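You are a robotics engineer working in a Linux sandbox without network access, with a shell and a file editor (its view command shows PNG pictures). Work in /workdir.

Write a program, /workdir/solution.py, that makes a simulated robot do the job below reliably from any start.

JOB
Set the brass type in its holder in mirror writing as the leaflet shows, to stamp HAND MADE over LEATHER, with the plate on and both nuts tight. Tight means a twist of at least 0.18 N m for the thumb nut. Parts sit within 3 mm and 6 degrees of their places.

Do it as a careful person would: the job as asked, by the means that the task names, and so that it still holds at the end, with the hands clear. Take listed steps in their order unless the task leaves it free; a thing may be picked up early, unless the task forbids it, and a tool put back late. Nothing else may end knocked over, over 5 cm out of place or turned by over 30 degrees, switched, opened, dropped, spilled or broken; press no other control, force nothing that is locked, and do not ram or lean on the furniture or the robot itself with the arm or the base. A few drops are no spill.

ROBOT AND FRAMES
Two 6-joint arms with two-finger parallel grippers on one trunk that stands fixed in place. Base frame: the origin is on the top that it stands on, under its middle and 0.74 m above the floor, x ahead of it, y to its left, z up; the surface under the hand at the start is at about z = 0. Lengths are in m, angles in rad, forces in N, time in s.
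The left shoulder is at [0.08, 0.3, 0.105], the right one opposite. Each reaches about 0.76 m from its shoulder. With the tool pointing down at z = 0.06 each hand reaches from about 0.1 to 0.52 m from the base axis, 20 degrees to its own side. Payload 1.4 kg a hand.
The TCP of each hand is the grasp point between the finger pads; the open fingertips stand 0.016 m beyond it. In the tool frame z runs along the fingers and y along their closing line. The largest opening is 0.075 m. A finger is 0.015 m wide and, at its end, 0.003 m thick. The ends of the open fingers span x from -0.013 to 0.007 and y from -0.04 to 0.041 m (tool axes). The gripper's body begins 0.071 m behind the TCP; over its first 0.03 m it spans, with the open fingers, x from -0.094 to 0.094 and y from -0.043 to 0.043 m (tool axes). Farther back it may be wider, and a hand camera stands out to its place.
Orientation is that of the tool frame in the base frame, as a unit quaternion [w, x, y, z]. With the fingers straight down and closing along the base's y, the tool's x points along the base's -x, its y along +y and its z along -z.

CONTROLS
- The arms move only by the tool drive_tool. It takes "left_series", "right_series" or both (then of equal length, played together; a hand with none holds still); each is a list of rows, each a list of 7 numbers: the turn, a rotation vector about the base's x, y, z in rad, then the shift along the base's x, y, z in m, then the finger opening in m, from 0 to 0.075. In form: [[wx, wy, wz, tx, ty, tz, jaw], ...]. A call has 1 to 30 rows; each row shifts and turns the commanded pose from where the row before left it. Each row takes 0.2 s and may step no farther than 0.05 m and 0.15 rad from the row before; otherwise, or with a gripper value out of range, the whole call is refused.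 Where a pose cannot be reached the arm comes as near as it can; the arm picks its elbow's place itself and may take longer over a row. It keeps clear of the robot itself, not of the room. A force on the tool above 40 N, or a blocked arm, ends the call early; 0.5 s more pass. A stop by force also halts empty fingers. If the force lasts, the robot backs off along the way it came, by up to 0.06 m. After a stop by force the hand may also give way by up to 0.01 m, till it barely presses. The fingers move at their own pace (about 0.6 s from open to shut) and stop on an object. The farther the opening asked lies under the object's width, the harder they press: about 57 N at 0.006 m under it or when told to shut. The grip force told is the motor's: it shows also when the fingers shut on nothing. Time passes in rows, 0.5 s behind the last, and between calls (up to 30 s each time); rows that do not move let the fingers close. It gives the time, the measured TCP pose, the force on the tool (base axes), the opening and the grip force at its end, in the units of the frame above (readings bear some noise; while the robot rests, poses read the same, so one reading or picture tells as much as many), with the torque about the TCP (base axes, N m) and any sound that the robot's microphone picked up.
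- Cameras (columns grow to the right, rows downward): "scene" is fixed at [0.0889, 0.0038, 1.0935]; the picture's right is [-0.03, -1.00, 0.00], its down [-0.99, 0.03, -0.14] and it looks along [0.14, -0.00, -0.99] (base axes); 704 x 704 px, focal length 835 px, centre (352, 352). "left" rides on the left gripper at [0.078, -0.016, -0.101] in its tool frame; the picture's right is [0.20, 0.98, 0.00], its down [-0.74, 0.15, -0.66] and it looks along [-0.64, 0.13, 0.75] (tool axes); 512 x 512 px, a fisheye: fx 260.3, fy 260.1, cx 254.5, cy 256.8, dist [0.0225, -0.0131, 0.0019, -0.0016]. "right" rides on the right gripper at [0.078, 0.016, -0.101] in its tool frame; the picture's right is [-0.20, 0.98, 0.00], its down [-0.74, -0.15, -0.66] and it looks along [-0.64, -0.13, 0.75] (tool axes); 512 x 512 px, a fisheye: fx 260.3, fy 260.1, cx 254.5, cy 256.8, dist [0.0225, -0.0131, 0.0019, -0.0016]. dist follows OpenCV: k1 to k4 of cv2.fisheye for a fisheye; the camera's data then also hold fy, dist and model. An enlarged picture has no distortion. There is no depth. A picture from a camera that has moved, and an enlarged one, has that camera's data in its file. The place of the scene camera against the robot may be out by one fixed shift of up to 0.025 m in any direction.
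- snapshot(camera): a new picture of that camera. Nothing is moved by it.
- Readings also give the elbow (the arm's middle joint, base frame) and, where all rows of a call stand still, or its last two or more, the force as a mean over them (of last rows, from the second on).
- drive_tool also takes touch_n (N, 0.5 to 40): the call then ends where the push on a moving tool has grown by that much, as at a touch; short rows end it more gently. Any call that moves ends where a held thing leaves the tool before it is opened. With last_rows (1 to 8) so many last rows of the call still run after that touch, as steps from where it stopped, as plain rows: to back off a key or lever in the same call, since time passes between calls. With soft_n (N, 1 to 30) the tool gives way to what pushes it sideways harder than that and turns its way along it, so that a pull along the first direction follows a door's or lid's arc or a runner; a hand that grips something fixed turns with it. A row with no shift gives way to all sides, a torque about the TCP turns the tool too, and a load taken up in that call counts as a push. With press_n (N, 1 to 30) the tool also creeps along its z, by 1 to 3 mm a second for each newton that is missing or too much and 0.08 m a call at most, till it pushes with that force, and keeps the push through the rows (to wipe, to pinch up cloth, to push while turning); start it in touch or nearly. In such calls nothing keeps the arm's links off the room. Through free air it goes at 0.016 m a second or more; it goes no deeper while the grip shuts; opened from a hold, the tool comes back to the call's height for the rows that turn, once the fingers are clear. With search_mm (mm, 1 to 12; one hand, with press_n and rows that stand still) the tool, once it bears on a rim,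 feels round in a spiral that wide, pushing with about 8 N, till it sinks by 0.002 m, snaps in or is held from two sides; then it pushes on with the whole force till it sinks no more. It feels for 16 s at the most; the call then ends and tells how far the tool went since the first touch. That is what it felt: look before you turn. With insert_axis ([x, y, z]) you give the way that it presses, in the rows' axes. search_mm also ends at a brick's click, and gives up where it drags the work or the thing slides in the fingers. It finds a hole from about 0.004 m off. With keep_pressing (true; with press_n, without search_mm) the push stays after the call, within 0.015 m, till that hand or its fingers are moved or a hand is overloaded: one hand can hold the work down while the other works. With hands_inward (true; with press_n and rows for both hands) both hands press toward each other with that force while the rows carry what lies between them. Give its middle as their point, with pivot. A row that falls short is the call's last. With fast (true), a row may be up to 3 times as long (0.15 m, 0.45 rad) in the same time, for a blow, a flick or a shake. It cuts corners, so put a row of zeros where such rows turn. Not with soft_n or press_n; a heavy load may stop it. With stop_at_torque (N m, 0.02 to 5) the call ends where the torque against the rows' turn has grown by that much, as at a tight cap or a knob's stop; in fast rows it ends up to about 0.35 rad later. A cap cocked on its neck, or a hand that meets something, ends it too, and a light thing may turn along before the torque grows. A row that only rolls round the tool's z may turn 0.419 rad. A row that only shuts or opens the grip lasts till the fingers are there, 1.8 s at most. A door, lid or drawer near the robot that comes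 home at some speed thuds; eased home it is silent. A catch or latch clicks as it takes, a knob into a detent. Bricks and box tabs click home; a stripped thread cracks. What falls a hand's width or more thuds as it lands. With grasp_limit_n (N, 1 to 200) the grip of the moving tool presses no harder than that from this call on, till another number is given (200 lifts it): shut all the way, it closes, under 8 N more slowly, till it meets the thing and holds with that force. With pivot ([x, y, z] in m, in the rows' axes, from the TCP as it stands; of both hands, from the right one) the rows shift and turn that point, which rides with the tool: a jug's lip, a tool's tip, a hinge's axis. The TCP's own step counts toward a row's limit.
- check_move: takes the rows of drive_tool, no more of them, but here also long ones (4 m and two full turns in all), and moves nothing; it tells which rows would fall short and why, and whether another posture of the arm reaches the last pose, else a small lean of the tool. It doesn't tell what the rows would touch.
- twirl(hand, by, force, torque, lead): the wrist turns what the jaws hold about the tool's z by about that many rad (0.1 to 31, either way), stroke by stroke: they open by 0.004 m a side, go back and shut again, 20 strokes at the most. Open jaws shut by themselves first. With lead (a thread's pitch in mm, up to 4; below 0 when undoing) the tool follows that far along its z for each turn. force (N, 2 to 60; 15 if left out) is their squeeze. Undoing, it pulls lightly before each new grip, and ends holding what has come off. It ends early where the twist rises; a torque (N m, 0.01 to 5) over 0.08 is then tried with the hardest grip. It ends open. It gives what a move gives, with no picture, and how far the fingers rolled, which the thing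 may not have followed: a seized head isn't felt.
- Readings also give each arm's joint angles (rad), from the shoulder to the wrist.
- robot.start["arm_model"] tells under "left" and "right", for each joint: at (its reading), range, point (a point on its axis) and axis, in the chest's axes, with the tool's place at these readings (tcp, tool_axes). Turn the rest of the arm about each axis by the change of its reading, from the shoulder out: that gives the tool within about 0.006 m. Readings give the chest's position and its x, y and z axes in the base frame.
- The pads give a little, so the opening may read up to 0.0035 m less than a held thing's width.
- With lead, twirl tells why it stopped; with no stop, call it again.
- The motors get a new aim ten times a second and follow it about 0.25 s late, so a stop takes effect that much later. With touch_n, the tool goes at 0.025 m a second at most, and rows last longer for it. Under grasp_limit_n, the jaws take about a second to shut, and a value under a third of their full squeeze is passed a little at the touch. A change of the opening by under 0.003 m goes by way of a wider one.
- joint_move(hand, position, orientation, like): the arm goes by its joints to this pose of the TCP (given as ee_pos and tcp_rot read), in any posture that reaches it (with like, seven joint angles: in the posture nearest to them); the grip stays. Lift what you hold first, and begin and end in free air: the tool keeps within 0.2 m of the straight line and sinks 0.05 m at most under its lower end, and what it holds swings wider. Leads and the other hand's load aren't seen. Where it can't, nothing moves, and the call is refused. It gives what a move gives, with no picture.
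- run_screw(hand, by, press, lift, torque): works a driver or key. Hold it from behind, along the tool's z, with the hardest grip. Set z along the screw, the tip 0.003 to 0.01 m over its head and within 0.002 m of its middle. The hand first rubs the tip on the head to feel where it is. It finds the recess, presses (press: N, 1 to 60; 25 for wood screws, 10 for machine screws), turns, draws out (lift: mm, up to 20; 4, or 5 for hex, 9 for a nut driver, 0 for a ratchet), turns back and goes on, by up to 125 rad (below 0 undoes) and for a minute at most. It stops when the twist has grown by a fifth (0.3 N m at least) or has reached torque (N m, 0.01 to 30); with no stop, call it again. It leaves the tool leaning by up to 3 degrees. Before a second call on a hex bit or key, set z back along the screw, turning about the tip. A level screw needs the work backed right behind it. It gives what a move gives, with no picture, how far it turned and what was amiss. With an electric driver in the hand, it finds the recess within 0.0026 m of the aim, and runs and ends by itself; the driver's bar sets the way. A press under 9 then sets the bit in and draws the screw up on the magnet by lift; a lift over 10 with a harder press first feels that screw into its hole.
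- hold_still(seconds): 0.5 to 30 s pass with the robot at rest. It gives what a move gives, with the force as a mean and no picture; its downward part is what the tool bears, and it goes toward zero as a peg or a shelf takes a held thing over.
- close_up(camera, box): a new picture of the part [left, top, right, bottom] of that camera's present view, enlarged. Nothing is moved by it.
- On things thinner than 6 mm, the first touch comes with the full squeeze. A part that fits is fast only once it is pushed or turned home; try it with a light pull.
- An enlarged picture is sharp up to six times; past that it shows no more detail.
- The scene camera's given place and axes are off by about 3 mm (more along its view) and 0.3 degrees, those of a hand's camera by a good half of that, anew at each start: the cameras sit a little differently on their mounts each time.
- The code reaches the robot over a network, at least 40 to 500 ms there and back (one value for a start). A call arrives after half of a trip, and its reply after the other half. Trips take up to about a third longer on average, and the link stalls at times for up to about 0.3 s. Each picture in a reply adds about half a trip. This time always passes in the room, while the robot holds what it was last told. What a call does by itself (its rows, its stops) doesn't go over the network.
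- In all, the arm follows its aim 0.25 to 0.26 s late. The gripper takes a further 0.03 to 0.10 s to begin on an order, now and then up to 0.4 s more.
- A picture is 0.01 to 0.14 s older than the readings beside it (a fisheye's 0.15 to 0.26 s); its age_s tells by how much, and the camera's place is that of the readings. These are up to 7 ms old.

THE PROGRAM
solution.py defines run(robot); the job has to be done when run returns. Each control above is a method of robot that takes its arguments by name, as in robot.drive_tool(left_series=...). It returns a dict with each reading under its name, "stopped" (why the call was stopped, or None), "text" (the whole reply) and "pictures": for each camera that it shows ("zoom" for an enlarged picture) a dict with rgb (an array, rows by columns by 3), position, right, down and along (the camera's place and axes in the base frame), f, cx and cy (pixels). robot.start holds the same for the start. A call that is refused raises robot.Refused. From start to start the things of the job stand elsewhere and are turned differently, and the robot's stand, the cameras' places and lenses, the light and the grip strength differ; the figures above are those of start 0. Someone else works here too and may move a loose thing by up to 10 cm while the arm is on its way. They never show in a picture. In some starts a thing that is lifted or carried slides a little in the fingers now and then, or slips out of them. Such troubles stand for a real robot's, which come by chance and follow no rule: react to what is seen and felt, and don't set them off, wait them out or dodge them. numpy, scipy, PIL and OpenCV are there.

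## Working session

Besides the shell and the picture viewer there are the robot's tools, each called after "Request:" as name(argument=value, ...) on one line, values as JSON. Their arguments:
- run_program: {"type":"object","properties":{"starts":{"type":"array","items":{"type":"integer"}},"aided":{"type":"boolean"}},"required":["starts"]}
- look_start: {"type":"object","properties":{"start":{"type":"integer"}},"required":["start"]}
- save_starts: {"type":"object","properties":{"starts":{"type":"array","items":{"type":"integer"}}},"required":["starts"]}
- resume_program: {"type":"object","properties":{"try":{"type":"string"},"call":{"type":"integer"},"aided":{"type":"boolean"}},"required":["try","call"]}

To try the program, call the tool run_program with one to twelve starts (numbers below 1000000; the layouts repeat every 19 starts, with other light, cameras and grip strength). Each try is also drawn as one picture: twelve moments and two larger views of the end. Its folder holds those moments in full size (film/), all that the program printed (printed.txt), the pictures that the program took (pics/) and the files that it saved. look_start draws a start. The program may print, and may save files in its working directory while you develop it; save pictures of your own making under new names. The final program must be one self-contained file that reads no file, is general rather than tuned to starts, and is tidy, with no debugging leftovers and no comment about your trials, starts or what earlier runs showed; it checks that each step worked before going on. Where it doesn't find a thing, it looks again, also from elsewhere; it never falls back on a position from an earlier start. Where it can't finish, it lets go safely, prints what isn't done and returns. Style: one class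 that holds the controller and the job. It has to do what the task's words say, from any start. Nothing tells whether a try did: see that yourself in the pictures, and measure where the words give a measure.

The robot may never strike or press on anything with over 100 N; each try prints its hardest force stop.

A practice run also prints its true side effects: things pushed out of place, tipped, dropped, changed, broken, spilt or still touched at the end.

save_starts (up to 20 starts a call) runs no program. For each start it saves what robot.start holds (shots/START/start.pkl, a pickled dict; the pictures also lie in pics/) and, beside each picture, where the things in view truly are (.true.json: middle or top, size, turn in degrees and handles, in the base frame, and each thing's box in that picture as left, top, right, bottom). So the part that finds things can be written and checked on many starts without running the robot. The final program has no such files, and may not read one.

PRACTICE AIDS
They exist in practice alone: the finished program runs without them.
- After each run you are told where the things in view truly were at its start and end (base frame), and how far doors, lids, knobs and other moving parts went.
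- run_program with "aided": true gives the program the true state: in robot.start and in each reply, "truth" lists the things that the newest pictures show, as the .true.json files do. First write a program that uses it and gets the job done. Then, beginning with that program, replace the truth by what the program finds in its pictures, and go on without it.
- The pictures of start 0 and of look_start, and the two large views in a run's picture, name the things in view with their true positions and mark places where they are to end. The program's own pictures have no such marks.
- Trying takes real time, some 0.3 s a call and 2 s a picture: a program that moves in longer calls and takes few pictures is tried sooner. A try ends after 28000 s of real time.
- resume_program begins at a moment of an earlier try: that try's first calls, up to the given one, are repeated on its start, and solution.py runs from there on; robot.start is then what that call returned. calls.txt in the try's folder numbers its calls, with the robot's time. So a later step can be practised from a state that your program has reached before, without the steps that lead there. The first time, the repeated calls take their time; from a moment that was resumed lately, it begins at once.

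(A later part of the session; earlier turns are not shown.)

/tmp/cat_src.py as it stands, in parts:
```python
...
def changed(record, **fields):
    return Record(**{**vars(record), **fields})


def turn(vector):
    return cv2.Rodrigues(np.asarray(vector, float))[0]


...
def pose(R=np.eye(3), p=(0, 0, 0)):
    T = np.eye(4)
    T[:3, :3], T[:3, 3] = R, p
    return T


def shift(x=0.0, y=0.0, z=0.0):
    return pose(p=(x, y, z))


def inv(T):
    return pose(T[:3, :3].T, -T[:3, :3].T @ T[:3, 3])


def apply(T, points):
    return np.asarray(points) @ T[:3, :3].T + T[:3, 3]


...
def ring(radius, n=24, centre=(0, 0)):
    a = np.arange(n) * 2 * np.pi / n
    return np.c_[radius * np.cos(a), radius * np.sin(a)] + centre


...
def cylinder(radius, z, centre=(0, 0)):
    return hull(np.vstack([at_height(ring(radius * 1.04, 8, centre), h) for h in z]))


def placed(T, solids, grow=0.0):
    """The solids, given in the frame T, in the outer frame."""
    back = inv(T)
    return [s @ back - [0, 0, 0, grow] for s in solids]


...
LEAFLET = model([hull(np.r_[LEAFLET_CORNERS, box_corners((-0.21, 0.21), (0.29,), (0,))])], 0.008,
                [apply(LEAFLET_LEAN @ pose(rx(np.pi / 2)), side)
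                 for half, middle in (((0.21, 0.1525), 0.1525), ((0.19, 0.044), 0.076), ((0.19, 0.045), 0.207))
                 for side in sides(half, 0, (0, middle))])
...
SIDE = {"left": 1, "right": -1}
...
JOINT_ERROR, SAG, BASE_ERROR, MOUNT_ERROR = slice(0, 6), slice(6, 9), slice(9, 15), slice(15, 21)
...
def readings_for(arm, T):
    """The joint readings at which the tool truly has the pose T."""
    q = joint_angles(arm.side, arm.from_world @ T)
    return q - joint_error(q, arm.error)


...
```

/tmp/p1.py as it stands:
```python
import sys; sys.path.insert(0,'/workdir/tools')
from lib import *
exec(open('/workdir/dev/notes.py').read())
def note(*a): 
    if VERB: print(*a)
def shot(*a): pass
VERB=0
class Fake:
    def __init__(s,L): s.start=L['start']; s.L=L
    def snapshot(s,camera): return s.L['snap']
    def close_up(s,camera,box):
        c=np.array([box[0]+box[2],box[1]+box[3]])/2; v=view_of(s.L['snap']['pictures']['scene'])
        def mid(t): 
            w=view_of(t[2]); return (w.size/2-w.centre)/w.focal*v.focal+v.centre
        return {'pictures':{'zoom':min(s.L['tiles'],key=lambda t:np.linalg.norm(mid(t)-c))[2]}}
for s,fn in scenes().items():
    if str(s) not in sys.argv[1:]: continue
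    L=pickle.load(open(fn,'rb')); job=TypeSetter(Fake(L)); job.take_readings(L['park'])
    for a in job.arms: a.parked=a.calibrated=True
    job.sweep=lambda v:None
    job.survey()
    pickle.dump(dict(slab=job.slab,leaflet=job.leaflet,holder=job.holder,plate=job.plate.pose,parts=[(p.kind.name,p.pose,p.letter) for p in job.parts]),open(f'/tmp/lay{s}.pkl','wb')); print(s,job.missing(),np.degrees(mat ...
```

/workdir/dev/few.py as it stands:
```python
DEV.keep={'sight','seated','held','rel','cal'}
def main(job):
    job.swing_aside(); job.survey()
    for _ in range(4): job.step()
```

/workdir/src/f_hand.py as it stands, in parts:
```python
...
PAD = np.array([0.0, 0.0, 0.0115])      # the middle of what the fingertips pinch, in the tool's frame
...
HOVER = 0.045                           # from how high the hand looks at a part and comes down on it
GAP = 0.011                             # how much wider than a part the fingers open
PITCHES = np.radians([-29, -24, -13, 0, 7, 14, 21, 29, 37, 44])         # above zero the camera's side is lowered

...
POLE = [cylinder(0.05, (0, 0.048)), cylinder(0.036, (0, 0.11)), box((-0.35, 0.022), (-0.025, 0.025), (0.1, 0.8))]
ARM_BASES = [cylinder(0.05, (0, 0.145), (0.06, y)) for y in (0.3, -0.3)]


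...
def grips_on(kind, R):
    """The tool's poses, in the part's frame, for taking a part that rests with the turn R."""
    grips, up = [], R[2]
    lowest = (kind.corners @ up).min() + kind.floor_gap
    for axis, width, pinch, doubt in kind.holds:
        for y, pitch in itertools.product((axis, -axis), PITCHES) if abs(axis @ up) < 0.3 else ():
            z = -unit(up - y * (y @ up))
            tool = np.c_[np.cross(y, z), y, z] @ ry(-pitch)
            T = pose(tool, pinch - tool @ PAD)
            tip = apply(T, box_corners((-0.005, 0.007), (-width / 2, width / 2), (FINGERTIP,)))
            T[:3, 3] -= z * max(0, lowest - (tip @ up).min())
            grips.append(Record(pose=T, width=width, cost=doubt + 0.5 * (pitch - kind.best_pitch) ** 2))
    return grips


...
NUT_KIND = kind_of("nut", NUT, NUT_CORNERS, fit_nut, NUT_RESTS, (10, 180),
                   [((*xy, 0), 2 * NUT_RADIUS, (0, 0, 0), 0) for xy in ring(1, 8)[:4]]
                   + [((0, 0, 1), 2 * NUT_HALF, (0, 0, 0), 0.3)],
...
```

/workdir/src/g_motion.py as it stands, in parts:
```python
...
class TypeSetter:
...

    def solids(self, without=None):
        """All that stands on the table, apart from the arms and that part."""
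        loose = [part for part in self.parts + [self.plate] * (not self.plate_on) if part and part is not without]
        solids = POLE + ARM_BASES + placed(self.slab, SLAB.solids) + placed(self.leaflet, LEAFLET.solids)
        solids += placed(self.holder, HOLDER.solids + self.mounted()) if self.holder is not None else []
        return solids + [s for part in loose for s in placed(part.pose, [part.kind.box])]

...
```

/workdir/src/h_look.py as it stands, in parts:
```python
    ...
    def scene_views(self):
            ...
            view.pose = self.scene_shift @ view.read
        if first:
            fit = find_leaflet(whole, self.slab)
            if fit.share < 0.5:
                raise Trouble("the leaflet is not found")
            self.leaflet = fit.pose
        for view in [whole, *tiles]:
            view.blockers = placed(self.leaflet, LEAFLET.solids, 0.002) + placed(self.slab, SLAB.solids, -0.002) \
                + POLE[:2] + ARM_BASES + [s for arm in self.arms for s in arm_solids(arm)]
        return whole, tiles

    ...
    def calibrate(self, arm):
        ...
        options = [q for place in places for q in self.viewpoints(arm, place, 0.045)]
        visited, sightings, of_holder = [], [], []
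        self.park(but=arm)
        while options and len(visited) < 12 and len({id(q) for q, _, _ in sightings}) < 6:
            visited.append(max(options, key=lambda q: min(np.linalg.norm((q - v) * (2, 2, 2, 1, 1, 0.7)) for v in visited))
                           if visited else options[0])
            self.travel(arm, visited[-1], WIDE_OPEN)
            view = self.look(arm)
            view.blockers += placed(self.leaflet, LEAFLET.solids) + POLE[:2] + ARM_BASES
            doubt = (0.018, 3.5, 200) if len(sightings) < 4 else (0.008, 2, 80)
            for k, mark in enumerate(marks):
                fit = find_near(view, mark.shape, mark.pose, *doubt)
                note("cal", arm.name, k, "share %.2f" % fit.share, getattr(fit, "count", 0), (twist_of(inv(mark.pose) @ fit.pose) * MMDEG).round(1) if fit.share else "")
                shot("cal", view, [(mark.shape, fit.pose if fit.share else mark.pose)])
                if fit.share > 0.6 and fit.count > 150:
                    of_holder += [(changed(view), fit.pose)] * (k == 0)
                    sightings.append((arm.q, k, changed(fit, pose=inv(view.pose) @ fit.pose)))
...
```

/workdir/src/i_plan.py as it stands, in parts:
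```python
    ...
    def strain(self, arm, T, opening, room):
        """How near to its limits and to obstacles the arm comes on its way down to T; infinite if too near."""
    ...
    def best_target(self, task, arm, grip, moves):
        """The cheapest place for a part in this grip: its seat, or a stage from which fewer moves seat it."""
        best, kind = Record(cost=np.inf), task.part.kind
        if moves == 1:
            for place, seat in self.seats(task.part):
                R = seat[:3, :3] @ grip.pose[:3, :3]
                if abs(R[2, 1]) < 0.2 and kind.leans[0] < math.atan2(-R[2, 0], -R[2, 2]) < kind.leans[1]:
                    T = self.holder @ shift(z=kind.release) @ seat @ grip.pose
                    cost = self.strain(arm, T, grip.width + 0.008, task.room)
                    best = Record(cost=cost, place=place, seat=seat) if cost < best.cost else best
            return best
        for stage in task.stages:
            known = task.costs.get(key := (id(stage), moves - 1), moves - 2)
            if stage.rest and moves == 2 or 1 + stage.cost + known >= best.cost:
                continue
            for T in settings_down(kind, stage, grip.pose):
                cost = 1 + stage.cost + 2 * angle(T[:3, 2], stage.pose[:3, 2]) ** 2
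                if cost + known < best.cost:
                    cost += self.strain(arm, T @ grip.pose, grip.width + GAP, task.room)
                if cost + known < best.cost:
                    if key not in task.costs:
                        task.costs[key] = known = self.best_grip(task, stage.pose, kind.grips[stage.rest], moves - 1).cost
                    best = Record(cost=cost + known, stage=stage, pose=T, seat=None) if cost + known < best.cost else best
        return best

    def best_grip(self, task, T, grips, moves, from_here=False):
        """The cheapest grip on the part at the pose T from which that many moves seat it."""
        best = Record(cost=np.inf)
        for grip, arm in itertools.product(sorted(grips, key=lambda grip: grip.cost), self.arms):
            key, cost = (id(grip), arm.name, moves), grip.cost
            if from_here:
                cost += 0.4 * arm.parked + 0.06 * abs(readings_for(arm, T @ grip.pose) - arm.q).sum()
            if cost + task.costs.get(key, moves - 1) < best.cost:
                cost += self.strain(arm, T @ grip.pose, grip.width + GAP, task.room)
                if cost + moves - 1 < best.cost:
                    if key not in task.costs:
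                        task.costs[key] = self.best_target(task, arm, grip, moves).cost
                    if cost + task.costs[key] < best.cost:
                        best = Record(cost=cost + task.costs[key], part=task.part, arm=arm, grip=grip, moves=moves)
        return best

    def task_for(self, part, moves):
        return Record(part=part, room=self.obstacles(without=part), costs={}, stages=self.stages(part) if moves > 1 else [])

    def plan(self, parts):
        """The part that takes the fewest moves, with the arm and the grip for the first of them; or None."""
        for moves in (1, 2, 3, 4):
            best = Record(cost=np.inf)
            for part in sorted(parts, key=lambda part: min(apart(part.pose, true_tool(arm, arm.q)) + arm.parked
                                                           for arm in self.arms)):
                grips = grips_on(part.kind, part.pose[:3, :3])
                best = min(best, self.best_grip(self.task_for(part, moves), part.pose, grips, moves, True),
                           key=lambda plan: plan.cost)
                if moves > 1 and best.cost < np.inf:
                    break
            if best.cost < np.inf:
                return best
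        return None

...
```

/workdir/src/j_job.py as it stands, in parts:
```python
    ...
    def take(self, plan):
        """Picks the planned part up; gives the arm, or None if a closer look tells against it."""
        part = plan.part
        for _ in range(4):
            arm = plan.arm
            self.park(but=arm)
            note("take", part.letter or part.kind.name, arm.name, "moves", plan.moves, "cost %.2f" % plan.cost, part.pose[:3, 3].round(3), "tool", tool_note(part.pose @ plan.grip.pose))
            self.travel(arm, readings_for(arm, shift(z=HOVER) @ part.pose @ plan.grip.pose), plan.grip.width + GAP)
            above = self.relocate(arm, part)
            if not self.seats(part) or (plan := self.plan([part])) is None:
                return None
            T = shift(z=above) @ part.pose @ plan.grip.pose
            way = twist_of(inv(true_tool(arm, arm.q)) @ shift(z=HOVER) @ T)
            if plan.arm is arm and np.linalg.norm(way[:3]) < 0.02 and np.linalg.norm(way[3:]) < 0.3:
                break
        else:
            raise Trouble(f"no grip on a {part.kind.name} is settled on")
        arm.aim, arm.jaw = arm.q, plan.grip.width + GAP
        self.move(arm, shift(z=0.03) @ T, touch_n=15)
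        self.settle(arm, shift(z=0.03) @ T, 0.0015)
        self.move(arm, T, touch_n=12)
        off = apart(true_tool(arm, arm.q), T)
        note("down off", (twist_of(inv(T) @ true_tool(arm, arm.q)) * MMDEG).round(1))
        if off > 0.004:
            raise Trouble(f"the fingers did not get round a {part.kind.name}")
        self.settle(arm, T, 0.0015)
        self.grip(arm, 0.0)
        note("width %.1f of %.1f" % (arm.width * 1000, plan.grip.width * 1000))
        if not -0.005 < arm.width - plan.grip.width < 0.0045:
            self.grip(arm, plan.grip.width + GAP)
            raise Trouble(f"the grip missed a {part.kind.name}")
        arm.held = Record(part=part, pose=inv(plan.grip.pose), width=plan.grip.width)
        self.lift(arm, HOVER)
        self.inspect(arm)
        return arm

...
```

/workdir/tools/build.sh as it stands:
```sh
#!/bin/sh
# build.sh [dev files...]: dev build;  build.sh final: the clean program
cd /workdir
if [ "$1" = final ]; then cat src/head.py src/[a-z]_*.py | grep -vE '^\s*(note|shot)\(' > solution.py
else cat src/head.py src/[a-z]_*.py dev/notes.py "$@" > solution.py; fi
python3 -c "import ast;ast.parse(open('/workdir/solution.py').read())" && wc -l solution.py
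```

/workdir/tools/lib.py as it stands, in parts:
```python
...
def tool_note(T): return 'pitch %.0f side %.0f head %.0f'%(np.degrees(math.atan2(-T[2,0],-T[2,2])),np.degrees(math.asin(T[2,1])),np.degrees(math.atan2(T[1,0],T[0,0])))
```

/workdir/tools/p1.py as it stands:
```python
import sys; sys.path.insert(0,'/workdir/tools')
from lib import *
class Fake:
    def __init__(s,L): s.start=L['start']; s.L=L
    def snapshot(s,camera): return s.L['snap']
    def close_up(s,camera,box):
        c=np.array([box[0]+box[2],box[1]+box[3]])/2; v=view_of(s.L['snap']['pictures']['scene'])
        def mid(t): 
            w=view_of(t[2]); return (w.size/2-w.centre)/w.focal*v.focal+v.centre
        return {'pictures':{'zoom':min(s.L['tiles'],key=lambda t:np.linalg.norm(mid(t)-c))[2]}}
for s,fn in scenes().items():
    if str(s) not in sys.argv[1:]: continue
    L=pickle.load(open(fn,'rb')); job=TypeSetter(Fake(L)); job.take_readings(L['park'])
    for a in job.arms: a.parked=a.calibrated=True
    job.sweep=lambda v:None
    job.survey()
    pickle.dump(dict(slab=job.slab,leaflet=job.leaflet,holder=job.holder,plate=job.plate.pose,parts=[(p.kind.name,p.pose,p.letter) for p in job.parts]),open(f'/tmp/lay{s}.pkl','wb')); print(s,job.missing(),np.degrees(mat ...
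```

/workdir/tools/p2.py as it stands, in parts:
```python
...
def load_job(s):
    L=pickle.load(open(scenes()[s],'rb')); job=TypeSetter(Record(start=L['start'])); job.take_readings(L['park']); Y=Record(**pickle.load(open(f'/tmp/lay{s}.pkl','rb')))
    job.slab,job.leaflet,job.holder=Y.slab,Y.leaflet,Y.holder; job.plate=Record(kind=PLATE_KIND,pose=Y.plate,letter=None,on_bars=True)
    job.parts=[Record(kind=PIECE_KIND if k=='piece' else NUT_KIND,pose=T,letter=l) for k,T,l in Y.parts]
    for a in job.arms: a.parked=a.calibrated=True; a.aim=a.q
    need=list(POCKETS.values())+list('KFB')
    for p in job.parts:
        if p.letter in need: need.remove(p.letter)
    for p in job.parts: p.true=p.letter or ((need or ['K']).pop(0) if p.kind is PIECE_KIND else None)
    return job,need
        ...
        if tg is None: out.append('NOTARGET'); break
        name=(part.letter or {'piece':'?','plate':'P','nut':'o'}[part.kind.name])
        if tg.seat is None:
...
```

```bash
cd /workdir && python3 - <<'E'
s=open('src/f_hand.py').read()
s=s.replace('''            grips.append(Record(pose=T, width=width, cost=doubt + 0.5 * (pitch - kind.best_pitch) ** 2))
    return grips
''','''            grips.append(Record(pose=T, approach=T, width=width, opening=width + GAP,
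                                cost=doubt + 0.5 * (pitch - kind.best_pitch) ** 2))
            grips[-1].plain = grips[-1]
    return grips


def cramped_grips(grips, up):
    """The grips made off the middle, higher or askew; the closing fingers then square the part up."""
    found = []
    for grip, aside, higher, skew, lean in itertools.product(grips, (0, 0.004, -0.004), (0, 0.003),
                                                             (0, 0.3, -0.3), (0, 0.28, -0.28)):
        level = np.cross(grip.pose[:3, 1], up)
        T = shift(*aside * level + higher * up) @ grip.pose
        pad = shift(*apply(T, PAD))
        found.append(changed(grip, pose=T, approach=pad @ pose(turn(skew * up) @ turn(lean * level)) @ inv(pad) @ T,
                             opening=grip.opening + 0.008 * (abs(skew) + abs(lean)),
                             cost=grip.cost + 60 * (abs(aside) + higher) + abs(skew) + 1.5 * abs(lean)))
    return found
''')
s=s.replace("[-29, -24, -13, 0, 7, 14, 21, 29, 37, 44]","[-29, -24, -13, 0, 7, 14, 21, 29, 37, 44, 51]")
s=s.replace("for xy in ring(1, 8)[:4]]","for xy in ring(1, 12)[:6]]")
s=s.replace("ARM_BASES = [cylinder(0.05, (0, 0.145), (0.06, y)) for y in (0.3, -0.3)]\n","ARM_BASES = {side: [cylinder(0.05, (0, 0.145), (0.06, 0.3 * side))] for side in SIDE.values()}\n")
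open('src/f_hand.py','w').write(s)

s=open('src/i_plan.py').read()
s=s.replace("cost += self.strain(arm, T @ grip.pose, grip.width + GAP, task.room)\n                if cost + known","cost += self.strain(arm, T @ grip.pose, grip.width + GAP, task.room)\n                if cost + known")
a=s.index("            key, cost = (id(grip), arm.name, moves)"); b=s.index("    def task_for")
s=s[:a]+'''            key, cost = (id(grip.plain), arm.name, moves), grip.cost
            if cost + task.costs.get(key, moves - 1) >= best.cost:
                continue
            if from_here:
                cost += 0.4 * arm.parked + 0.06 * abs(readings_for(arm, T @ grip.approach) - arm.q).sum()
            cost += self.strain(arm, T @ grip.approach, grip.opening, task.room)
            if cost + moves - 1 < best.cost:
                if key not in task.costs:
                    task.costs[key] = self.best_target(task, arm, grip.plain, moves).cost
                if cost + task.costs[key] < best.cost:
                    best = Record(cost=cost + task.costs[key], part=task.part, arm=arm, grip=grip, moves=moves)
        return best

'''+s[b:]
s=s.replace("        for moves in (1, 2, 3, 4):\n            best","        for cramped, moves in itertools.product((False, True), (1, 2, 3, 4)):\n            best")
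s=s.replace("                grips = grips_on(part.kind, part.pose[:3, :3])\n","                grips = grips_on(part.kind, part.pose[:3, :3])\n                grips = cramped_grips(grips, part.pose[2, :3]) if cramped else grips\n")
open('src/i_plan.py','w').write(s)

s=open('src/j_job.py').read()
s=s.replace("tool_note(part.pose @ plan.grip.pose))","tool_note(part.pose @ plan.grip.approach))")
s=s.replace("shift(z=HOVER) @ part.pose @ plan.grip.pose), plan.grip.width + GAP)","shift(z=HOVER) @ part.pose @ plan.grip.approach), plan.grip.opening)")
s=s.replace("T = shift(z=above) @ part.pose @ plan.grip.pose","T = shift(z=above) @ part.pose @ plan.grip.approach")
s=s.replace("arm.q, plan.grip.width + GAP","arm.q, plan.grip.opening").replace("self.grip(arm, plan.grip.width + GAP)","self.grip(arm, plan.grip.opening)")
open('src/j_job.py','w').write(s)

s=open('src/g_motion.py').read()
s=s.replace('''    def solids(self, without=None):''','''    def stands(self):
        """The solids of the arms' bases and of the pole between them."""
        bases = [s for arm in self.arms for s in placed(inv(arm.from_world), ARM_BASES[arm.side])]
        return bases + placed(shift(*np.mean([arm.error[BASE_ERROR][:2] for arm in self.arms], axis=0)), POLE)

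    def solids(self, without=None):''')
s=s.replace("solids = POLE + ARM_BASES + placed","solids = self.stands() + placed")
open('src/g_motion.py','w').write(s)
s=open('src/h_look.py').read()
s=s.replace("+ POLE[:2] + ARM_BASES + [s for","+ self.stands()[:-1] + [s for").replace("placed(self.leaflet, LEAFLET.solids) + POLE[:2] + ARM_BASES","placed(self.leaflet, LEAFLET.solids) + self.stands()[:-1]")
open('src/h_look.py','w').write(s)
s=open('tools/p2.py').read()
s=s.replace("name=(part.letter or","name='!'*(plan.grip.plain is not plan.grip)+(part.letter or")
s=s.replace("    need=list(","    if s==3:\n        for a in job.arms: a.error[BASE_ERROR]=(-.01,.01,0,0,0,0); a.from_world=shift(.01,-.01)\n    need=list(")
open('tools/p2.py','w').write(s)
E
grep -n ARM_BASES src/*.py
(timeout 550 python3 tools/p2.py 1 2 3  > /tmp/o1.txt 2>&1) & (timeout 550 python3 tools/p2.py 8 15 0 > /tmp/o2.txt 2>&1); wait; cat /tmp/o1.txt /tmp/o2.txt
```

```text
src/f_hand.py:20:ARM_BASES = {side: [cylinder(0.05, (0, 0.145), (0.06, 0.3 * side))] for side in SIDE.values()}
src/g_motion.py:157:        bases = [s for arm in self.arms for s in placed(inv(arm.from_world), ARM_BASES[arm.side])]
1 28 29s worst 9 Er Hr Ar Tr *r Lr Rl Dl *l Al ?l>2 Nl Ar>2 Al ?l>3 ?l>2 Dl ?l>3 ?l>2 Ml ?l>3 ?l>2 El unseen:EH Pl ol !ol>2 ol
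2 27 17s worst 4 Dl Al *l El Rl Ml *l Al El Lr Hr Tr Hr Er>2 Er ?l>3 ?l>2 Nl ?l>3 ?l>2 Al !?l>3 ?l>2 Dl Pl ol or
3 26 18s worst 6 Er Ar Hr Dr Hr *r Tr Mr *r Dr Al Nl ?r>2 Rl ?l>3 ?l>2 El ?r>3 ?r>2 Er !Ar unseen:L Pr or or>2 or
8 28 17s worst 4 Dl Al Dl Al *l *l Rl Nl El Hl Ar Er Er>2 Er ?r>2 Mr ?r>3 ?r>2 Tl ?r>3 ?r>2 Hr !?l>3 ?l>2 Ll Pl ol or
15 27 23s worst 7 Dl Nl Hl *l *l Al Ml Dl Rl El Hr Tr Er Lr>2 Ll Ar>2 Ar Ar>2 Ar ?r>3 ?r>2 Er Pr or !ol>3 ol>2 ol
0 27 14s worst 3 Ar Er Mr Er Tr Ar Er Dr *l *l Al Rl Dl>2 Dl ?r>3 ?r>2 Hr ?r>3 ?r>2 Nr ?r>3 ?r>2 Hr unseen:L Pr or or
```

```bash
cd /workdir && tools/build.sh dev/few.py
```

```text
1759 solution.py
```

Request:
run_program(starts=[0,4], aided=true)

```text
start 0: the program ran to its end; ended at 338 s after 230 calls; force stops 0; side effects: type is still touched; picture: runs/010_start0/film.png
truly, at the start (base frame, m): type holder middle [0.305, -0.095, 0.027], turned -90.0 degrees; letter h type middle [0.206, -0.302, 0.009], turned -84.0 degrees; letter a type middle [0.423, -0.41, 0.025], turned 125.0 degrees; letter n type middle [0.219, -0.185, 0.013], turned -98.0 degrees; letter d type middle [0.189, 0.197, 0.013], turned 55.0 degrees; letter m type middle [0.208, -0.219, 0.013], turned -113.0 degrees; letter a type middle [0.375, 0.244, 0.025], turned 95.0 degrees; letter d type middle [0.293, 0.236, 0.025], turned 101.0 degrees; letter e type middle [0.372, 0.019, 0.025], turned -70.0 degrees; diamond type middle [0.502, 0.209, 0.013], turned 98.0 degrees; letter l type middle [0.518, -0.022, 0.008], turned -137.0 degrees; letter e type middle [0.2, -0.34, 0.013], turned -3.0 degrees; letter a type middle [0.183, 0.001, 0.013], turned -1.0 degrees; letter t type middle [0.369, -0.03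, 0.025], turned -155.0 degrees; letter e type middle [0.373, -0.071, 0.025], turned -125.0 degrees; letter r type middle [0.498, 0.142, 0.013], turned -67.0 degrees
truly, at the end (base frame, m): type holder middle [0.305, -0.095, 0.027], turned -90.0 degrees; letter h type middle [0.206, -0.302, 0.009], turned -84.0 degrees; letter a type middle [0.423, -0.41, 0.025], turned 125.0 degrees; letter n type middle [0.219, -0.185, 0.013], turned -98.0 degrees; letter d type middle [0.189, 0.197, 0.013], turned 55.0 degrees; letter m type middle [0.208, -0.219, 0.013], turned -113.0 degrees; letter a type middle [0.375, 0.244, 0.025], turned 95.0 degrees; letter d type middle [0.293, 0.236, 0.025], turned 101.0 degrees; letter e type middle [0.372, 0.019, 0.025], turned -70.0 degrees; diamond type middle [0.502, 0.209, 0.013], turned 98.0 degrees; letter l type middle [0.518, -0.022, 0.008], turned -137.0 degrees; letter e type middle [0.2, -0.34, 0.013], turned -3.0 degrees; letter a type middle [0.183, 0.001, 0.013], turned -1.0 degrees; letter t type middle [0.288, -0.095, 0.033], turned -90.0 degrees; letter h type middle [0.513, -0.407, 0.008], turned -61.0 degrees; letter e type middle [0.287, -0.053, 0.042], turned -89.0 degrees
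CRASH in main
    for _ in range(4): job.step()
                       ~~~~~~~~^^
  File "solution.py", line 1690, in step
    {"piece": self.set_piece, "plate": self.set_plate, "nut": self.set_nut}[part.kind.name](arm, target)
    ~~~~~~~~~~~~~~~~~~~~~~~~~~~~~~~~~~~~~~~~~~~~~~~~~~~~~~~~~~~~~~~~~~~~~~~~~~~~~~~~~~~~~~~^^^^^^^^^^^^^
  File "solution.py", line 1617, in set_piece
    self.insert(arm, target.seat)
    ~~~~~~~~~~~^^^^^^^^^^^^^^^^^^
  File "solution.py", line 1613, in insert
    raise Trouble(f"a {kind.name} does not go into its seat")
<run_path>.Trouble: a piece does not go into its seat

start 4: the program ran to its end; ended at 147 s after 48 calls; force stops 0; side effects: none; picture: runs/010_start4/film.png
truly, at the start (base frame, m): type holder middle [0.305, -0.095, 0.027], turned -90.0 degrees; letter h type middle [0.501, -0.242, 0.013], turned 164.0 degrees; letter a type middle [0.386, -0.331, 0.025], turned -21.0 degrees; letter n type middle [0.222, -0.115, 0.013], turned -8.0 degrees; letter d type middle [0.526, 0.099, 0.008], turned 3.0 degrees; letter m type middle [0.302, 0.191, 0.025], turned 50.0 degrees; letter a type middle [0.246, 0.289, 0.008], turned 72.0 degrees; letter d type middle [0.244, 0.196, 0.025], turned 152.0 degrees; letter e type middle [0.423, 0.172, 0.025], turned -122.0 degrees; diamond type middle [0.511, -0.025, 0.008], turned 158.0 degrees; letter l type middle [0.462, -0.444, 0.025], turned 30.0 degrees; letter e type middle [0.244, -0.077, 0.025], turned -24.0 degrees; letter a type middle [0.479, -0.365, 0.025], turned 163.0 degrees; letter t type middle [0.508, -0.145, 0.013], turned 87.0 degrees; letter h type middle [0.417, -0.411, 0.025], turned -55.0 degrees; letter e type middle [0.178,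 -0.302, 0.013], turned 13.0 degrees
truly, at the end (base frame, m): type holder middle [0.305, -0.095, 0.027], turned -90.0 degrees; letter h type middle [0.501, -0.242, 0.013], turned 164.0 degrees; letter a type middle [0.386, -0.331, 0.025], turned -21.0 degrees; letter n type middle [0.222, -0.115, 0.013], turned -8.0 degrees; letter d type middle [0.526, 0.099, 0.008], turned 3.0 degrees; letter m type middle [0.302, 0.191, 0.025], turned 50.0 degrees; letter a type middle [0.246, 0.289, 0.008], turned 72.0 degrees; letter d type middle [0.244, 0.196, 0.025], turned 152.0 degrees; letter e type middle [0.423, 0.172, 0.025], turned -123.0 degrees; diamond type middle [0.511, -0.025, 0.008], turned 158.0 degrees; letter l type middle [0.462, -0.444, 0.025], turned 30.0 degrees; letter e type middle [0.252, -0.088, 0.02], turned 145.0 degrees; letter a type middle [0.479, -0.365, 0.025], turned 163.0 degrees; letter t type middle [0.508, -0.145, 0.013], turned 87.0 degrees; letter h type middle [0.417, -0.411, 0.025], turned -56.0 degrees; letter e type middle [0.178, -0.302, 0.013], turned 13.0 degrees
CRASH ~~~~~~~~^^^^^^
  File "solution.py", line 1560, in take
    self.lift(arm, HOVER)
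    ~~~~~~~~~^^^^^^^^^^^^
  File "solution.py", line 1022, in lift
    if not self.move(arm, shift(z=height) @ true_tool(arm, arm.aim), step):
           ~~~~~~~~~^^^^^^^^^^^^^^^^^^^^^^^^^^^^^^^^^^^^^^^^^^^^^^^^^^^^^^
  File "solution.py", line 1010, in move
    return self.follow(arm, [*path, last], **options)
           ~~~~~~~~~~~^^^^^^^^^^^^^^^^^^^^^^^^^^^^^^^
  File "solution.py", line 996, in follow
    raise Trouble("a part slipped out of the fingers")
<run_path>.Trouble: a part slipped out of the fingers
```

```bash
cd /workdir && cut -c1-220 runs/010_start0/log.txt | head -150
```

```text
12 5/31 holder [0.96, 0.38, 0.96, 0.28, 0.29, 0.33, 0.37, 0.21]
12 5/31 holder votes -1.82 of 8
12 5/34 plate 0.86
12 5/46 survey 0 [('piece', [0.199, -0.312, 0.009]), ('E', [0.193, -0.35, 0.012]), ('M', [0.2, -0.229, 0.012]), ('N', [0.211, -0.194, 0.012]), ('A', [0.174, -0.008, 0.012]), ('D', [0.283, 0.227, 0.025]), ('D', [0.179, 0.
12 5/46 travel left 35 least 0.077 [np.float64(0.0), np.float64(0.007), np.float64(0.014), np.float64(0.024)]
15 40/70 cal left 0 share 0.90 847 [-5.4 12.9 -0.3 -0.2  0.2  2.3]
15 40/71 cal left 1 share 0.77 601 [-0.1 -0.4 -0.8 -0.3 -0.1  0.1]
15 40/71 travel left 28 least 0.060 [np.float64(0.0), np.float64(0.007), np.float64(0.014), np.float64(0.024)]
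17 50/83 cal left 0 share 0.93 855 [ 2.1  2.9  3.6  3.8 -2.1  0.6]
17 50/84 cal left 1 share 0.84 723 [  3.4 -10.9 -11.2  -1.2  -5.7   5.6]
17 50/84 travel left 10 least 0.064 [np.float64(0.0), np.float64(0.042), np.float64(0.014), np.float64(0.024)]
19 56/91 cal left 0 share 0.89 628 [ 1.1 -5.8 -4.1 -0.9 -1.6 -0.4]
19 56/92 cal left 1 share 0.97 721 [-1.1  1.6 -2.2  0.7  0.9 -0.5]
19 56/92 travel left 3 least 0.051 [np.float64(0.0), np.float64(0.041), np.float64(0.014), np.float64(0.024)]
21 59/97 cal left 0 share 0.90 533 [-1.4 -3.   0.7 -0.6 -1.  -0.6]
21 59/97 cal left 1 share 0.94 736 [-1.1  1.2 -1.4 -0.4  1.1 -0.6]
21 59/98 travel left 26 least 0.044 [np.float64(0.0), np.float64(0.027), np.float64(0.014), np.float64(0.024)]
23 66/108 cal left 0 share 0.94 881 [ 0.2  1.2  1.6 -1.5 -0.2  0.1]
23 66/108 cal left 1 share 0.80 545 [ 0.3 -0.7 -1.2  0.   0.3 -0.1]
23 66/109 travel left 9 least 0.061 [np.float64(0.0), np.float64(0.007), np.float64(0.014), np.float64(0.024)]
25 72/115 cal left 0 share 0.95 848 [-1.5  2.7 -1.   1.4  0.7 -0.2]
25 72/116 cal left 1 share 0.86 610 [ 1.1  1.1  2.  -0.2 -0.3  0.1]
25 72/117 misfits [0.39 0.47 2.7  6.91 0.94 0.7  0.65 1.17 0.98 0.61 0.67 0.92] [  7. -14.  19.  -1. -38. -47.  43.   1.  -1.  -3.  -6.  -2.  16.  -2.   3.   2.   0.  -2.  -4.  -2.  -3.]
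25 72/118 misfits [0.36 0.39 2.62 0.74 0.46 0.5  0.6  0.8  0.32 0.34 0.76] [  7.  13.   9.  -1. -35. -48.  12.  13.   8.  -5.  -6.   3.   6. -11.   3.   2.  -0.  -1.  -3.  -3.  -4.]
25 72/119 misfits [0.25 0.38 0.55 0.43 0.33 0.69 0.62 0.34 0.46 0.64] [  5.  16.  10.   3. -34. -45.  21.  14.  10.  -2.  -7.   1.  -1. -22.   2.   2.   0.  -1.  -2.  -3.  -4.]
25 72/119 holder votes 3.59 of 6
25 72/119 travel left 29 least 0.054 [np.float64(0.0), np.float64(0.007), np.float64(0.014), np.float64(0.024)]
26 84/129 travel right 27 least 0.077 [np.float64(0.0), np.float64(0.007), np.float64(0.014), np.float64(0.024)]
28 90/139 cal right 0 share 0.80 807 [-11.4   8.4   1.2   0.9   0.9  -1.2]
28 90/140 cal right 1 share 0.95 634 [  5.8  -6.4 -15.1  -8.2  -0.4   0.2]
28 90/140 travel right 34 least 0.022 [np.float64(0.0), np.float64(0.007), np.float64(0.014), np.float64(0.024)]
31 102/155 cal right 0 share 0.93 855 [-6.2  2.9  9.   0.6  1.6 -0.7]
31 102/156 cal right 1 share 0.82 541 [ 1.3 -1.7 -1.3 -1.  -0.5  0.5]
31 102/156 travel right 8 least 0.066 [np.float64(0.0), np.float64(0.007), np.float64(0.014), np.float64(0.024)]
33 108/165 cal right 0 share 0.86 747 [ 1.5  1.4 -0.7 -0.5  0.1 -0.3]
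33 108/166 cal right 1 share 0.97 506 [-0.5 -0.6  3.2 -0.2 -1.5 -0.1]
33 108/166 travel right 33 least 0.041 [np.float64(0.042), np.float64(0.007), np.float64(0.014), np.float64(0.024)]
36 119/178 cal right 0 share 0.91 865 [ 0.1  0.8 -1.5  1.2 -0.3 -0. ]
36 119/179 cal right 1 share 0.85 613 [ 0.2 -0.2 -1.  -0.5 -0.   0.2]
36 119/179 travel right 9 least 0.054 [np.float64(0.0), np.float64(0.007), np.float64(0.014), np.float64(0.024)]
38 124/187 cal right 0 share 0.91 790 [-0.   0.6  2.7  0.2  0.3 -0.2]
38 124/188 cal right 1 share 0.84 692 [-0.4  0.2 -0.1  0.5  0.2 -0.4]
38 124/188 travel right 12 least 0.044 [np.float64(0.0), np.float64(0.007), np.float64(0.014), np.float64(0.024)]
40 130/196 cal right 0 share 0.90 749 [-1.   1.5 -0.1  0.9 -0.1 -0.2]
40 130/197 cal right 1 share 0.85 707 [ 1.  -2.8 -0.4  3.1  0.2 -0.1]
40 130/198 misfits [0.18 8.26 0.3  1.25 0.61 1.24 0.63 0.79 0.45 0.4  0.9  1.89] [  9.   6.  -5.  34.   4.  14.  11.  -6.  -1.   1. -13.  -6. -11. -10.   2.   2.   0.  -2.   1.   5.   2.]
40 130/198 misfits [0.16 0.3  1.35 0.62 1.22 0.58 0.76 0.43 0.33 0.94 1.88] [  9.   8.  -7.  36.   4.  13.   7. -10.  -3.   1. -13.  -7. -10. -10.   2.   2.   0.  -2.   0.   5.   1.]
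40 130/198 misfits [0.19 0.38 1.05 0.73 1.18 0.54 0.41 0.37 0.59 0.79] [  8.   4.  -0.  30.   3.  17.  12.  -1.   4.   0. -12.  -3.  -9.  -4.   2.   2.   1.  -1.   1.   5.   2.]
40 130/198 misfits [0.18 0.39 1.1  0.7  0.52 0.43 0.37 0.54 0.8 ] [  9.   5.   0.  28.   2.  16.   8.   2.   5.   0. -13.  -3.  -9.  -5.   2.   2.   0.  -1.   1.   5.   2.]
40 130/199 misfits [0.18 0.39 0.7  0.52 0.43 0.36 0.52 0.82] [  9.   5.  -0.  28.   3.  15.   8.   1.   5.   0. -13.  -3.  -9.  -5.   2.   2.   0.  -1.   1.   5.   2.]
40 130/199 holder votes 4.84 of 6
40 130/200 take T right moves 1 cost 0.44 [ 0.36  -0.038  0.024] tool pitch 21 side -0 head -155
40 130/200 travel right 7 least 0.033 [np.float64(0.0), np.float64(0.007), np.float64(0.014), np.float64(0.024)]
42 137/209 relocate T T score 1.00 [ 0.2 -0.7  1.9 -0.4  1.2  0.3]
44 142/212 down off [-1.1 -0.   0.2  0.1 -0.   0.1]
45 143/215 width 14.8 of 15.9
47 145/220 held share 0.83 n 254 [-2.18 -0.18 -2.85  0.41 -0.61 -0.25] y 0.18
47 145/220 held letter T T 0.76
47 145/220 seat (0.0, -0.017) pitch 21 side 0 head -90
47 145/220 travel right 14 least 0.023 [np.float64(0.024), np.float64(0.007), np.float64(0.014), np.float64(0.024)]
49 149/228 held share 0.80 n 254 [ 0.75 -0.09  0.62  0.47  0.62  0.51] y 0.28
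49 149/228 holder share 0.89 389 [-0.64 -0.09  0.01 -0.25  0.29  0.04]
49 149/228 over [-0.85  0.62 35.91  0.35  0.8   0.49] miss 1.10
51 151/233 held share 0.76 n 255 [ 0.3  -0.04  0.19  0.05  0.14 -0.17] y 0.32
51 151/233 holder share 0.91 283 [-0.6  -0.58  0.11  0.17 -0.04  0.12]
51 151/233 over [ 1.39  0.79 15.96 -0.03  0.13 -0.01] miss 1.37
53 153/239 held share 0.80 n 256 [-0.24 -0.35 -0.13 -1.72  0.13  0.41] y 0.67
53 153/239 holder share 0.93 271 [-0.4  -0.29 -0.19  0.14  0.06  0.01]
53 153/239 over [-0.26 -0.84 11.18 -1.84  0.27  0.4 ] miss 1.30
55 155/243 held share 0.77 n 257 [ 0.99 -0.22  0.85  0.3   0.92  0.1 ] y 0.87
55 155/244 holder share 0.85 262 [ 0.39  0.08  0.5  -0.29 -0.14  0.1 ]
55 155/244 over [ 0.06 -0.4   9.27  0.1   0.85 -0.21] miss 0.41
57 158/249 held share 0.88 n 263 [ 2.49 -0.27  1.36  0.76 -2.16 -0.64] y 1.11
57 158/249 holder share 0.91 253 [ 0.14  0.24 -0.59 -0.11 -0.02  0.03]
57 158/249 pushed [ 2.97 -0.82  8.43  1.39 -1.75 -0.66]
59 160/254 held share 0.88 n 263 [-0.1  -0.01 -0.02 -0.02 -0.19  0.12] y 1.11
59 160/254 holder share 0.95 270 [ 0.13  0.49  0.1   0.44  0.18 -0.28]
59 160/254 over [ 1.21 -1.3  13.35 -0.21 -0.44  0.67] miss 1.44
61 162/259 held share 0.82 n 264 [-0.06  0.02 -0.1  -0.16 -0.24  0.02] y 1.09
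61 162/259 holder share 0.91 304 [ 0.18 -0.19 -0.11  0.01  0.03  0.02]
61 162/259 over [-2.44  2.02 12.44  0.19  0.13 -0.25] miss 2.51
63 164/263 held share 0.84 n 264 [ 0.15 -0.04  0.13  0.08  0.11  0.04] y 1.13
63 164/264 holder share 0.94 269 [ 0.07  0.32  0.12  0.03 -0.03 -0.1 ]
63 164/264 over [ 0.3  -0.22  9.1   0.09 -0.03  0.39] miss 0.37
65 166/269 held share 0.85 n 264 [-0.11  0.05 -0.17 -0.03 -0.19 -0.03] y 1.08
65 166/269 holder share 0.85 271 [ 0.08  0.04 -0.48 -0.21 -0.05  0.03]
65 166/269 pushed [ 0.03 -0.14  8.69  0.11 -0.02 -0.07]
67 168/274 held share 0.81 n 267 [ 2.92 -0.34  1.79  1.18 -0.8  -0.31] y 1.42
67 168/274 holder share 0.86 271 [ 0.24  0.07  0.93 -0.11  0.01  0.01]
67 168/274 over [ 4.37 -2.38 13.43  0.77 -1.1  -0.41] miss 3.88
69 170/278 held share 0.85 n 264 [-2.75  0.23 -1.54 -1.17  1.08  0.21] y 1.15
69 170/279 holder share 0.95 279 [ 0.51 -0.15  0.26 -0.34 -0.03  0.14]
69 170/279 over [-2.38  1.46  8.51 -0.54  1.    0.  ] miss 3.40
71 172/284 held share 0.85 n 265 [ 0.58 -0.02  0.18  0.15 -0.64 -0.36] y 1.17
71 172/284 holder share 0.97 283 [-0.96 -0.68 -0.39  0.22 -0.11  0.08]
71 172/284 over [ 1.7   0.55 10.67 -0.36 -0.29 -0.39] miss 1.03
73 174/288 held share 0.84 n 265 [ 0.07 -0.07  0.16 -0.01  0.18  0.23] y 1.23
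73 174/288 holder share 0.96 281 [-0.56  0.03  0.02  0.18  0.11  0.05]
73 174/288 over [ 1.14  0.09 10.35  0.03  0.03  0.23] miss 0.37
75 176/293 held share 0.79 n 270 [ 2.77 -0.31  1.66  0.94 -0.86 -0.89] y 1.56
75 176/293 holder share 0.93 271 [-0.52 -0.27 -1.04  0.35  0.03 -0.05]
75 176/293 pushed [ 3.91  0.07 10.95  0.85 -0.62 -1.18]
77 177/297 held share 0.83 n 265 [-3.28  0.31 -1.86 -0.91  1.17  0.9 ] y 1.15
77 177/297 holder share 0.95 279 [ 1.52  0.84  1.2  -0.6  -0.04 -0.07]
77 177/297 over [-2.74 -1.99 10.29 -0.73  1.12  0.92] miss 2.34
79 179/301 held share 0.82 n 264 [-0.44  0.06 -0.31 -0.27  0.14  0.23] y 1.09
79 179/301 holder share 0.94 289 [-1.17 -0.58 -0.47  0.24 -0.01  0.06]
79 179/301 over [-1.04  0.96 10.81 -0.36  0.17 -0.07] miss 0.89
81 181/306 held share 0.81 n 264 [ 0.04  0.01  0.02  0.09  0.05 -0.03] y 1.08
81 181/306 holder share 0.94 285 [ 0.01 -0.06 -0.07  0.09 -0.01  0.  ]
81 181/306 over [-1.85  1.44 10.12  0.36  0.25  0.11] miss 1.53
83 183/310 held share 0.87 n 264 [ 0.34 -0.01  0.14  0.16 -0.26 -0.19] y 1.09
83 183/310 holder share 0.85 271 [ 0.29  0.33  0.34 -0.19  0.   -0.02]
83 183/310 over [ 0.24 -1.64  9.53  0.1  -0.45 -0.16] miss 1.64
85 185/314 held share 0.84 n 264 [-0.23 -0.03 -0.05 -0.18  0.31  0.19] y 1.12
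85 185/315 holder share 0.96 272 [ 0.74  0.39 -0.35  0.1   0.02 -0.2 ]
85 185/315 over [-1.95 -0.44 10.57 -0.33  0.52  0.55] miss 1.36
87 187/319 held share 0.83 n 264 [-0.09  0.02 -0.04 -0.08 -0.15 -0.04] y 1.10
87 187/319 holder share 0.94 280 [-0.43 -0.43  0.08  0.17 -0.01  0.17]
89 190/324 held share 0.84 n 264 [ 0.01  0.02 -0.06  0.07 -0.09 -0.06] y 1.08
89 190/324 holder share 0.86 282 [-0.85 -0.35 -0.67  0.28  0.03  0.01]
89 190/324 pushed [-0.16  1.13  9.17  0.37  0.26 -0.25]
91 191/329 held share 0.85 n 264 [ 0.46 -0.14  0.32 -0.15 -0.27 -0.15] y 1.22
91 191/329 holder share 0.84 268 [ 0.2   0.14  1.21 -0.47 -0.03  0.05]
91 191/329 over [ 1.2  -1.27 12.31  0.11 -0.46 -0.47] miss 2.00
93 194/333 held share 0.82 n 264 [-0.34  0.08 -0.19  0.14  0.35  0.19] y 1.14
93 194/333 holder share 0.93 282 [ 1.24  0.94 -0.42 -0.05  0.05 -0.21]
93 194/333 over [-1.47  1.38 11.67  0.64  0.47  0.36] miss 2.03
95 195/337 held share 0.81 n 264 [ 0.18 -0.04  0.08 -0.04 -0.29 -0.05] y 1.17
95 195/337 holder share 0.97 277 [-0.26 -0.15 -0.15  0.15 -0.03 -0.  ]
95 195/337 over [ 0.19  0.12  9.69 -0.28 -0.11  0.19] miss 0.67
97 198/343 held share 0.82 n 264 [-0.24  0.06 -0.15 -0.03  0.15 -0.02] y 1.12
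97 198/343 holder share 0.95 279 [-0.85 -0.6  -0.57  0.22 -0.03  0.08]
97 198/343 pushed [-0.24  0.79  8.89 -0.34  0.36 -0.41]
99 200/348 held share 0.83 n 263 [-0.12 -0.   -0.02  0.06  0.17  0.05] y 1.12
99 200/348 holder share 0.83 275 [-0.01 -0.38  0.84 -0.24  0.05  0.14]
99 200/348 over [ 0.2  -0.71 11.52 -0.35  0.13 -0.34] miss 0.63
101 202/354 held share 0.83 n 264 [-0.04  0.03 -0.08 -0.05  0.03  0.1 ] y 1.09
101 202/354 holder share 0.94 283 [-0.27  0.02 -0.56  0.13 -0.06 -0.  ]
101 202/354 pushed [-1.48  0.96  8.82  0.27  0.32  0.24]
103 204/359 held share 0.82 n 264 [ 0.15 -0.03  0.12 -0.01  0.   -0.03] y 1.12
103 204/359 holder share 0.92 284 [ 0.6   0.59  0.13  0.17  0.05 -0.1 ]
103 204/359 over [-0.21  0.07 14.3  -0.2  -0.15  0.26] miss 0.70
105 206/363 held share 0.81 n 264 [-0.11  0.01 -0.09  0.   -0.11 -0.01] y 1.11
105 206/363 holder share 0.92 299 [-0.41 -0.61  0.26 -0.19 -0.04  0.09]
105 206/363 over [-1.44  3.   10.72  0.91  0.15 -0.23] miss 2.54
107 208/367 held share 0.84 n 264 [ 0.05  0.03 -0.01  0.11 -0.1  -0.06] y 1.08
107 208/367 holder share 0.85 264 [ 1.18  1.14  0.01 -0.27  0.02 -0.19]
107 208/367 over [-0.35 -1.27  8.92  0.11 -0.24  0.25] miss 1.98
109 210/372 held share 0.83 n 264 [-0.07 -0.01 -0.02 -0.18  0.17  0.08] y 1.09
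```

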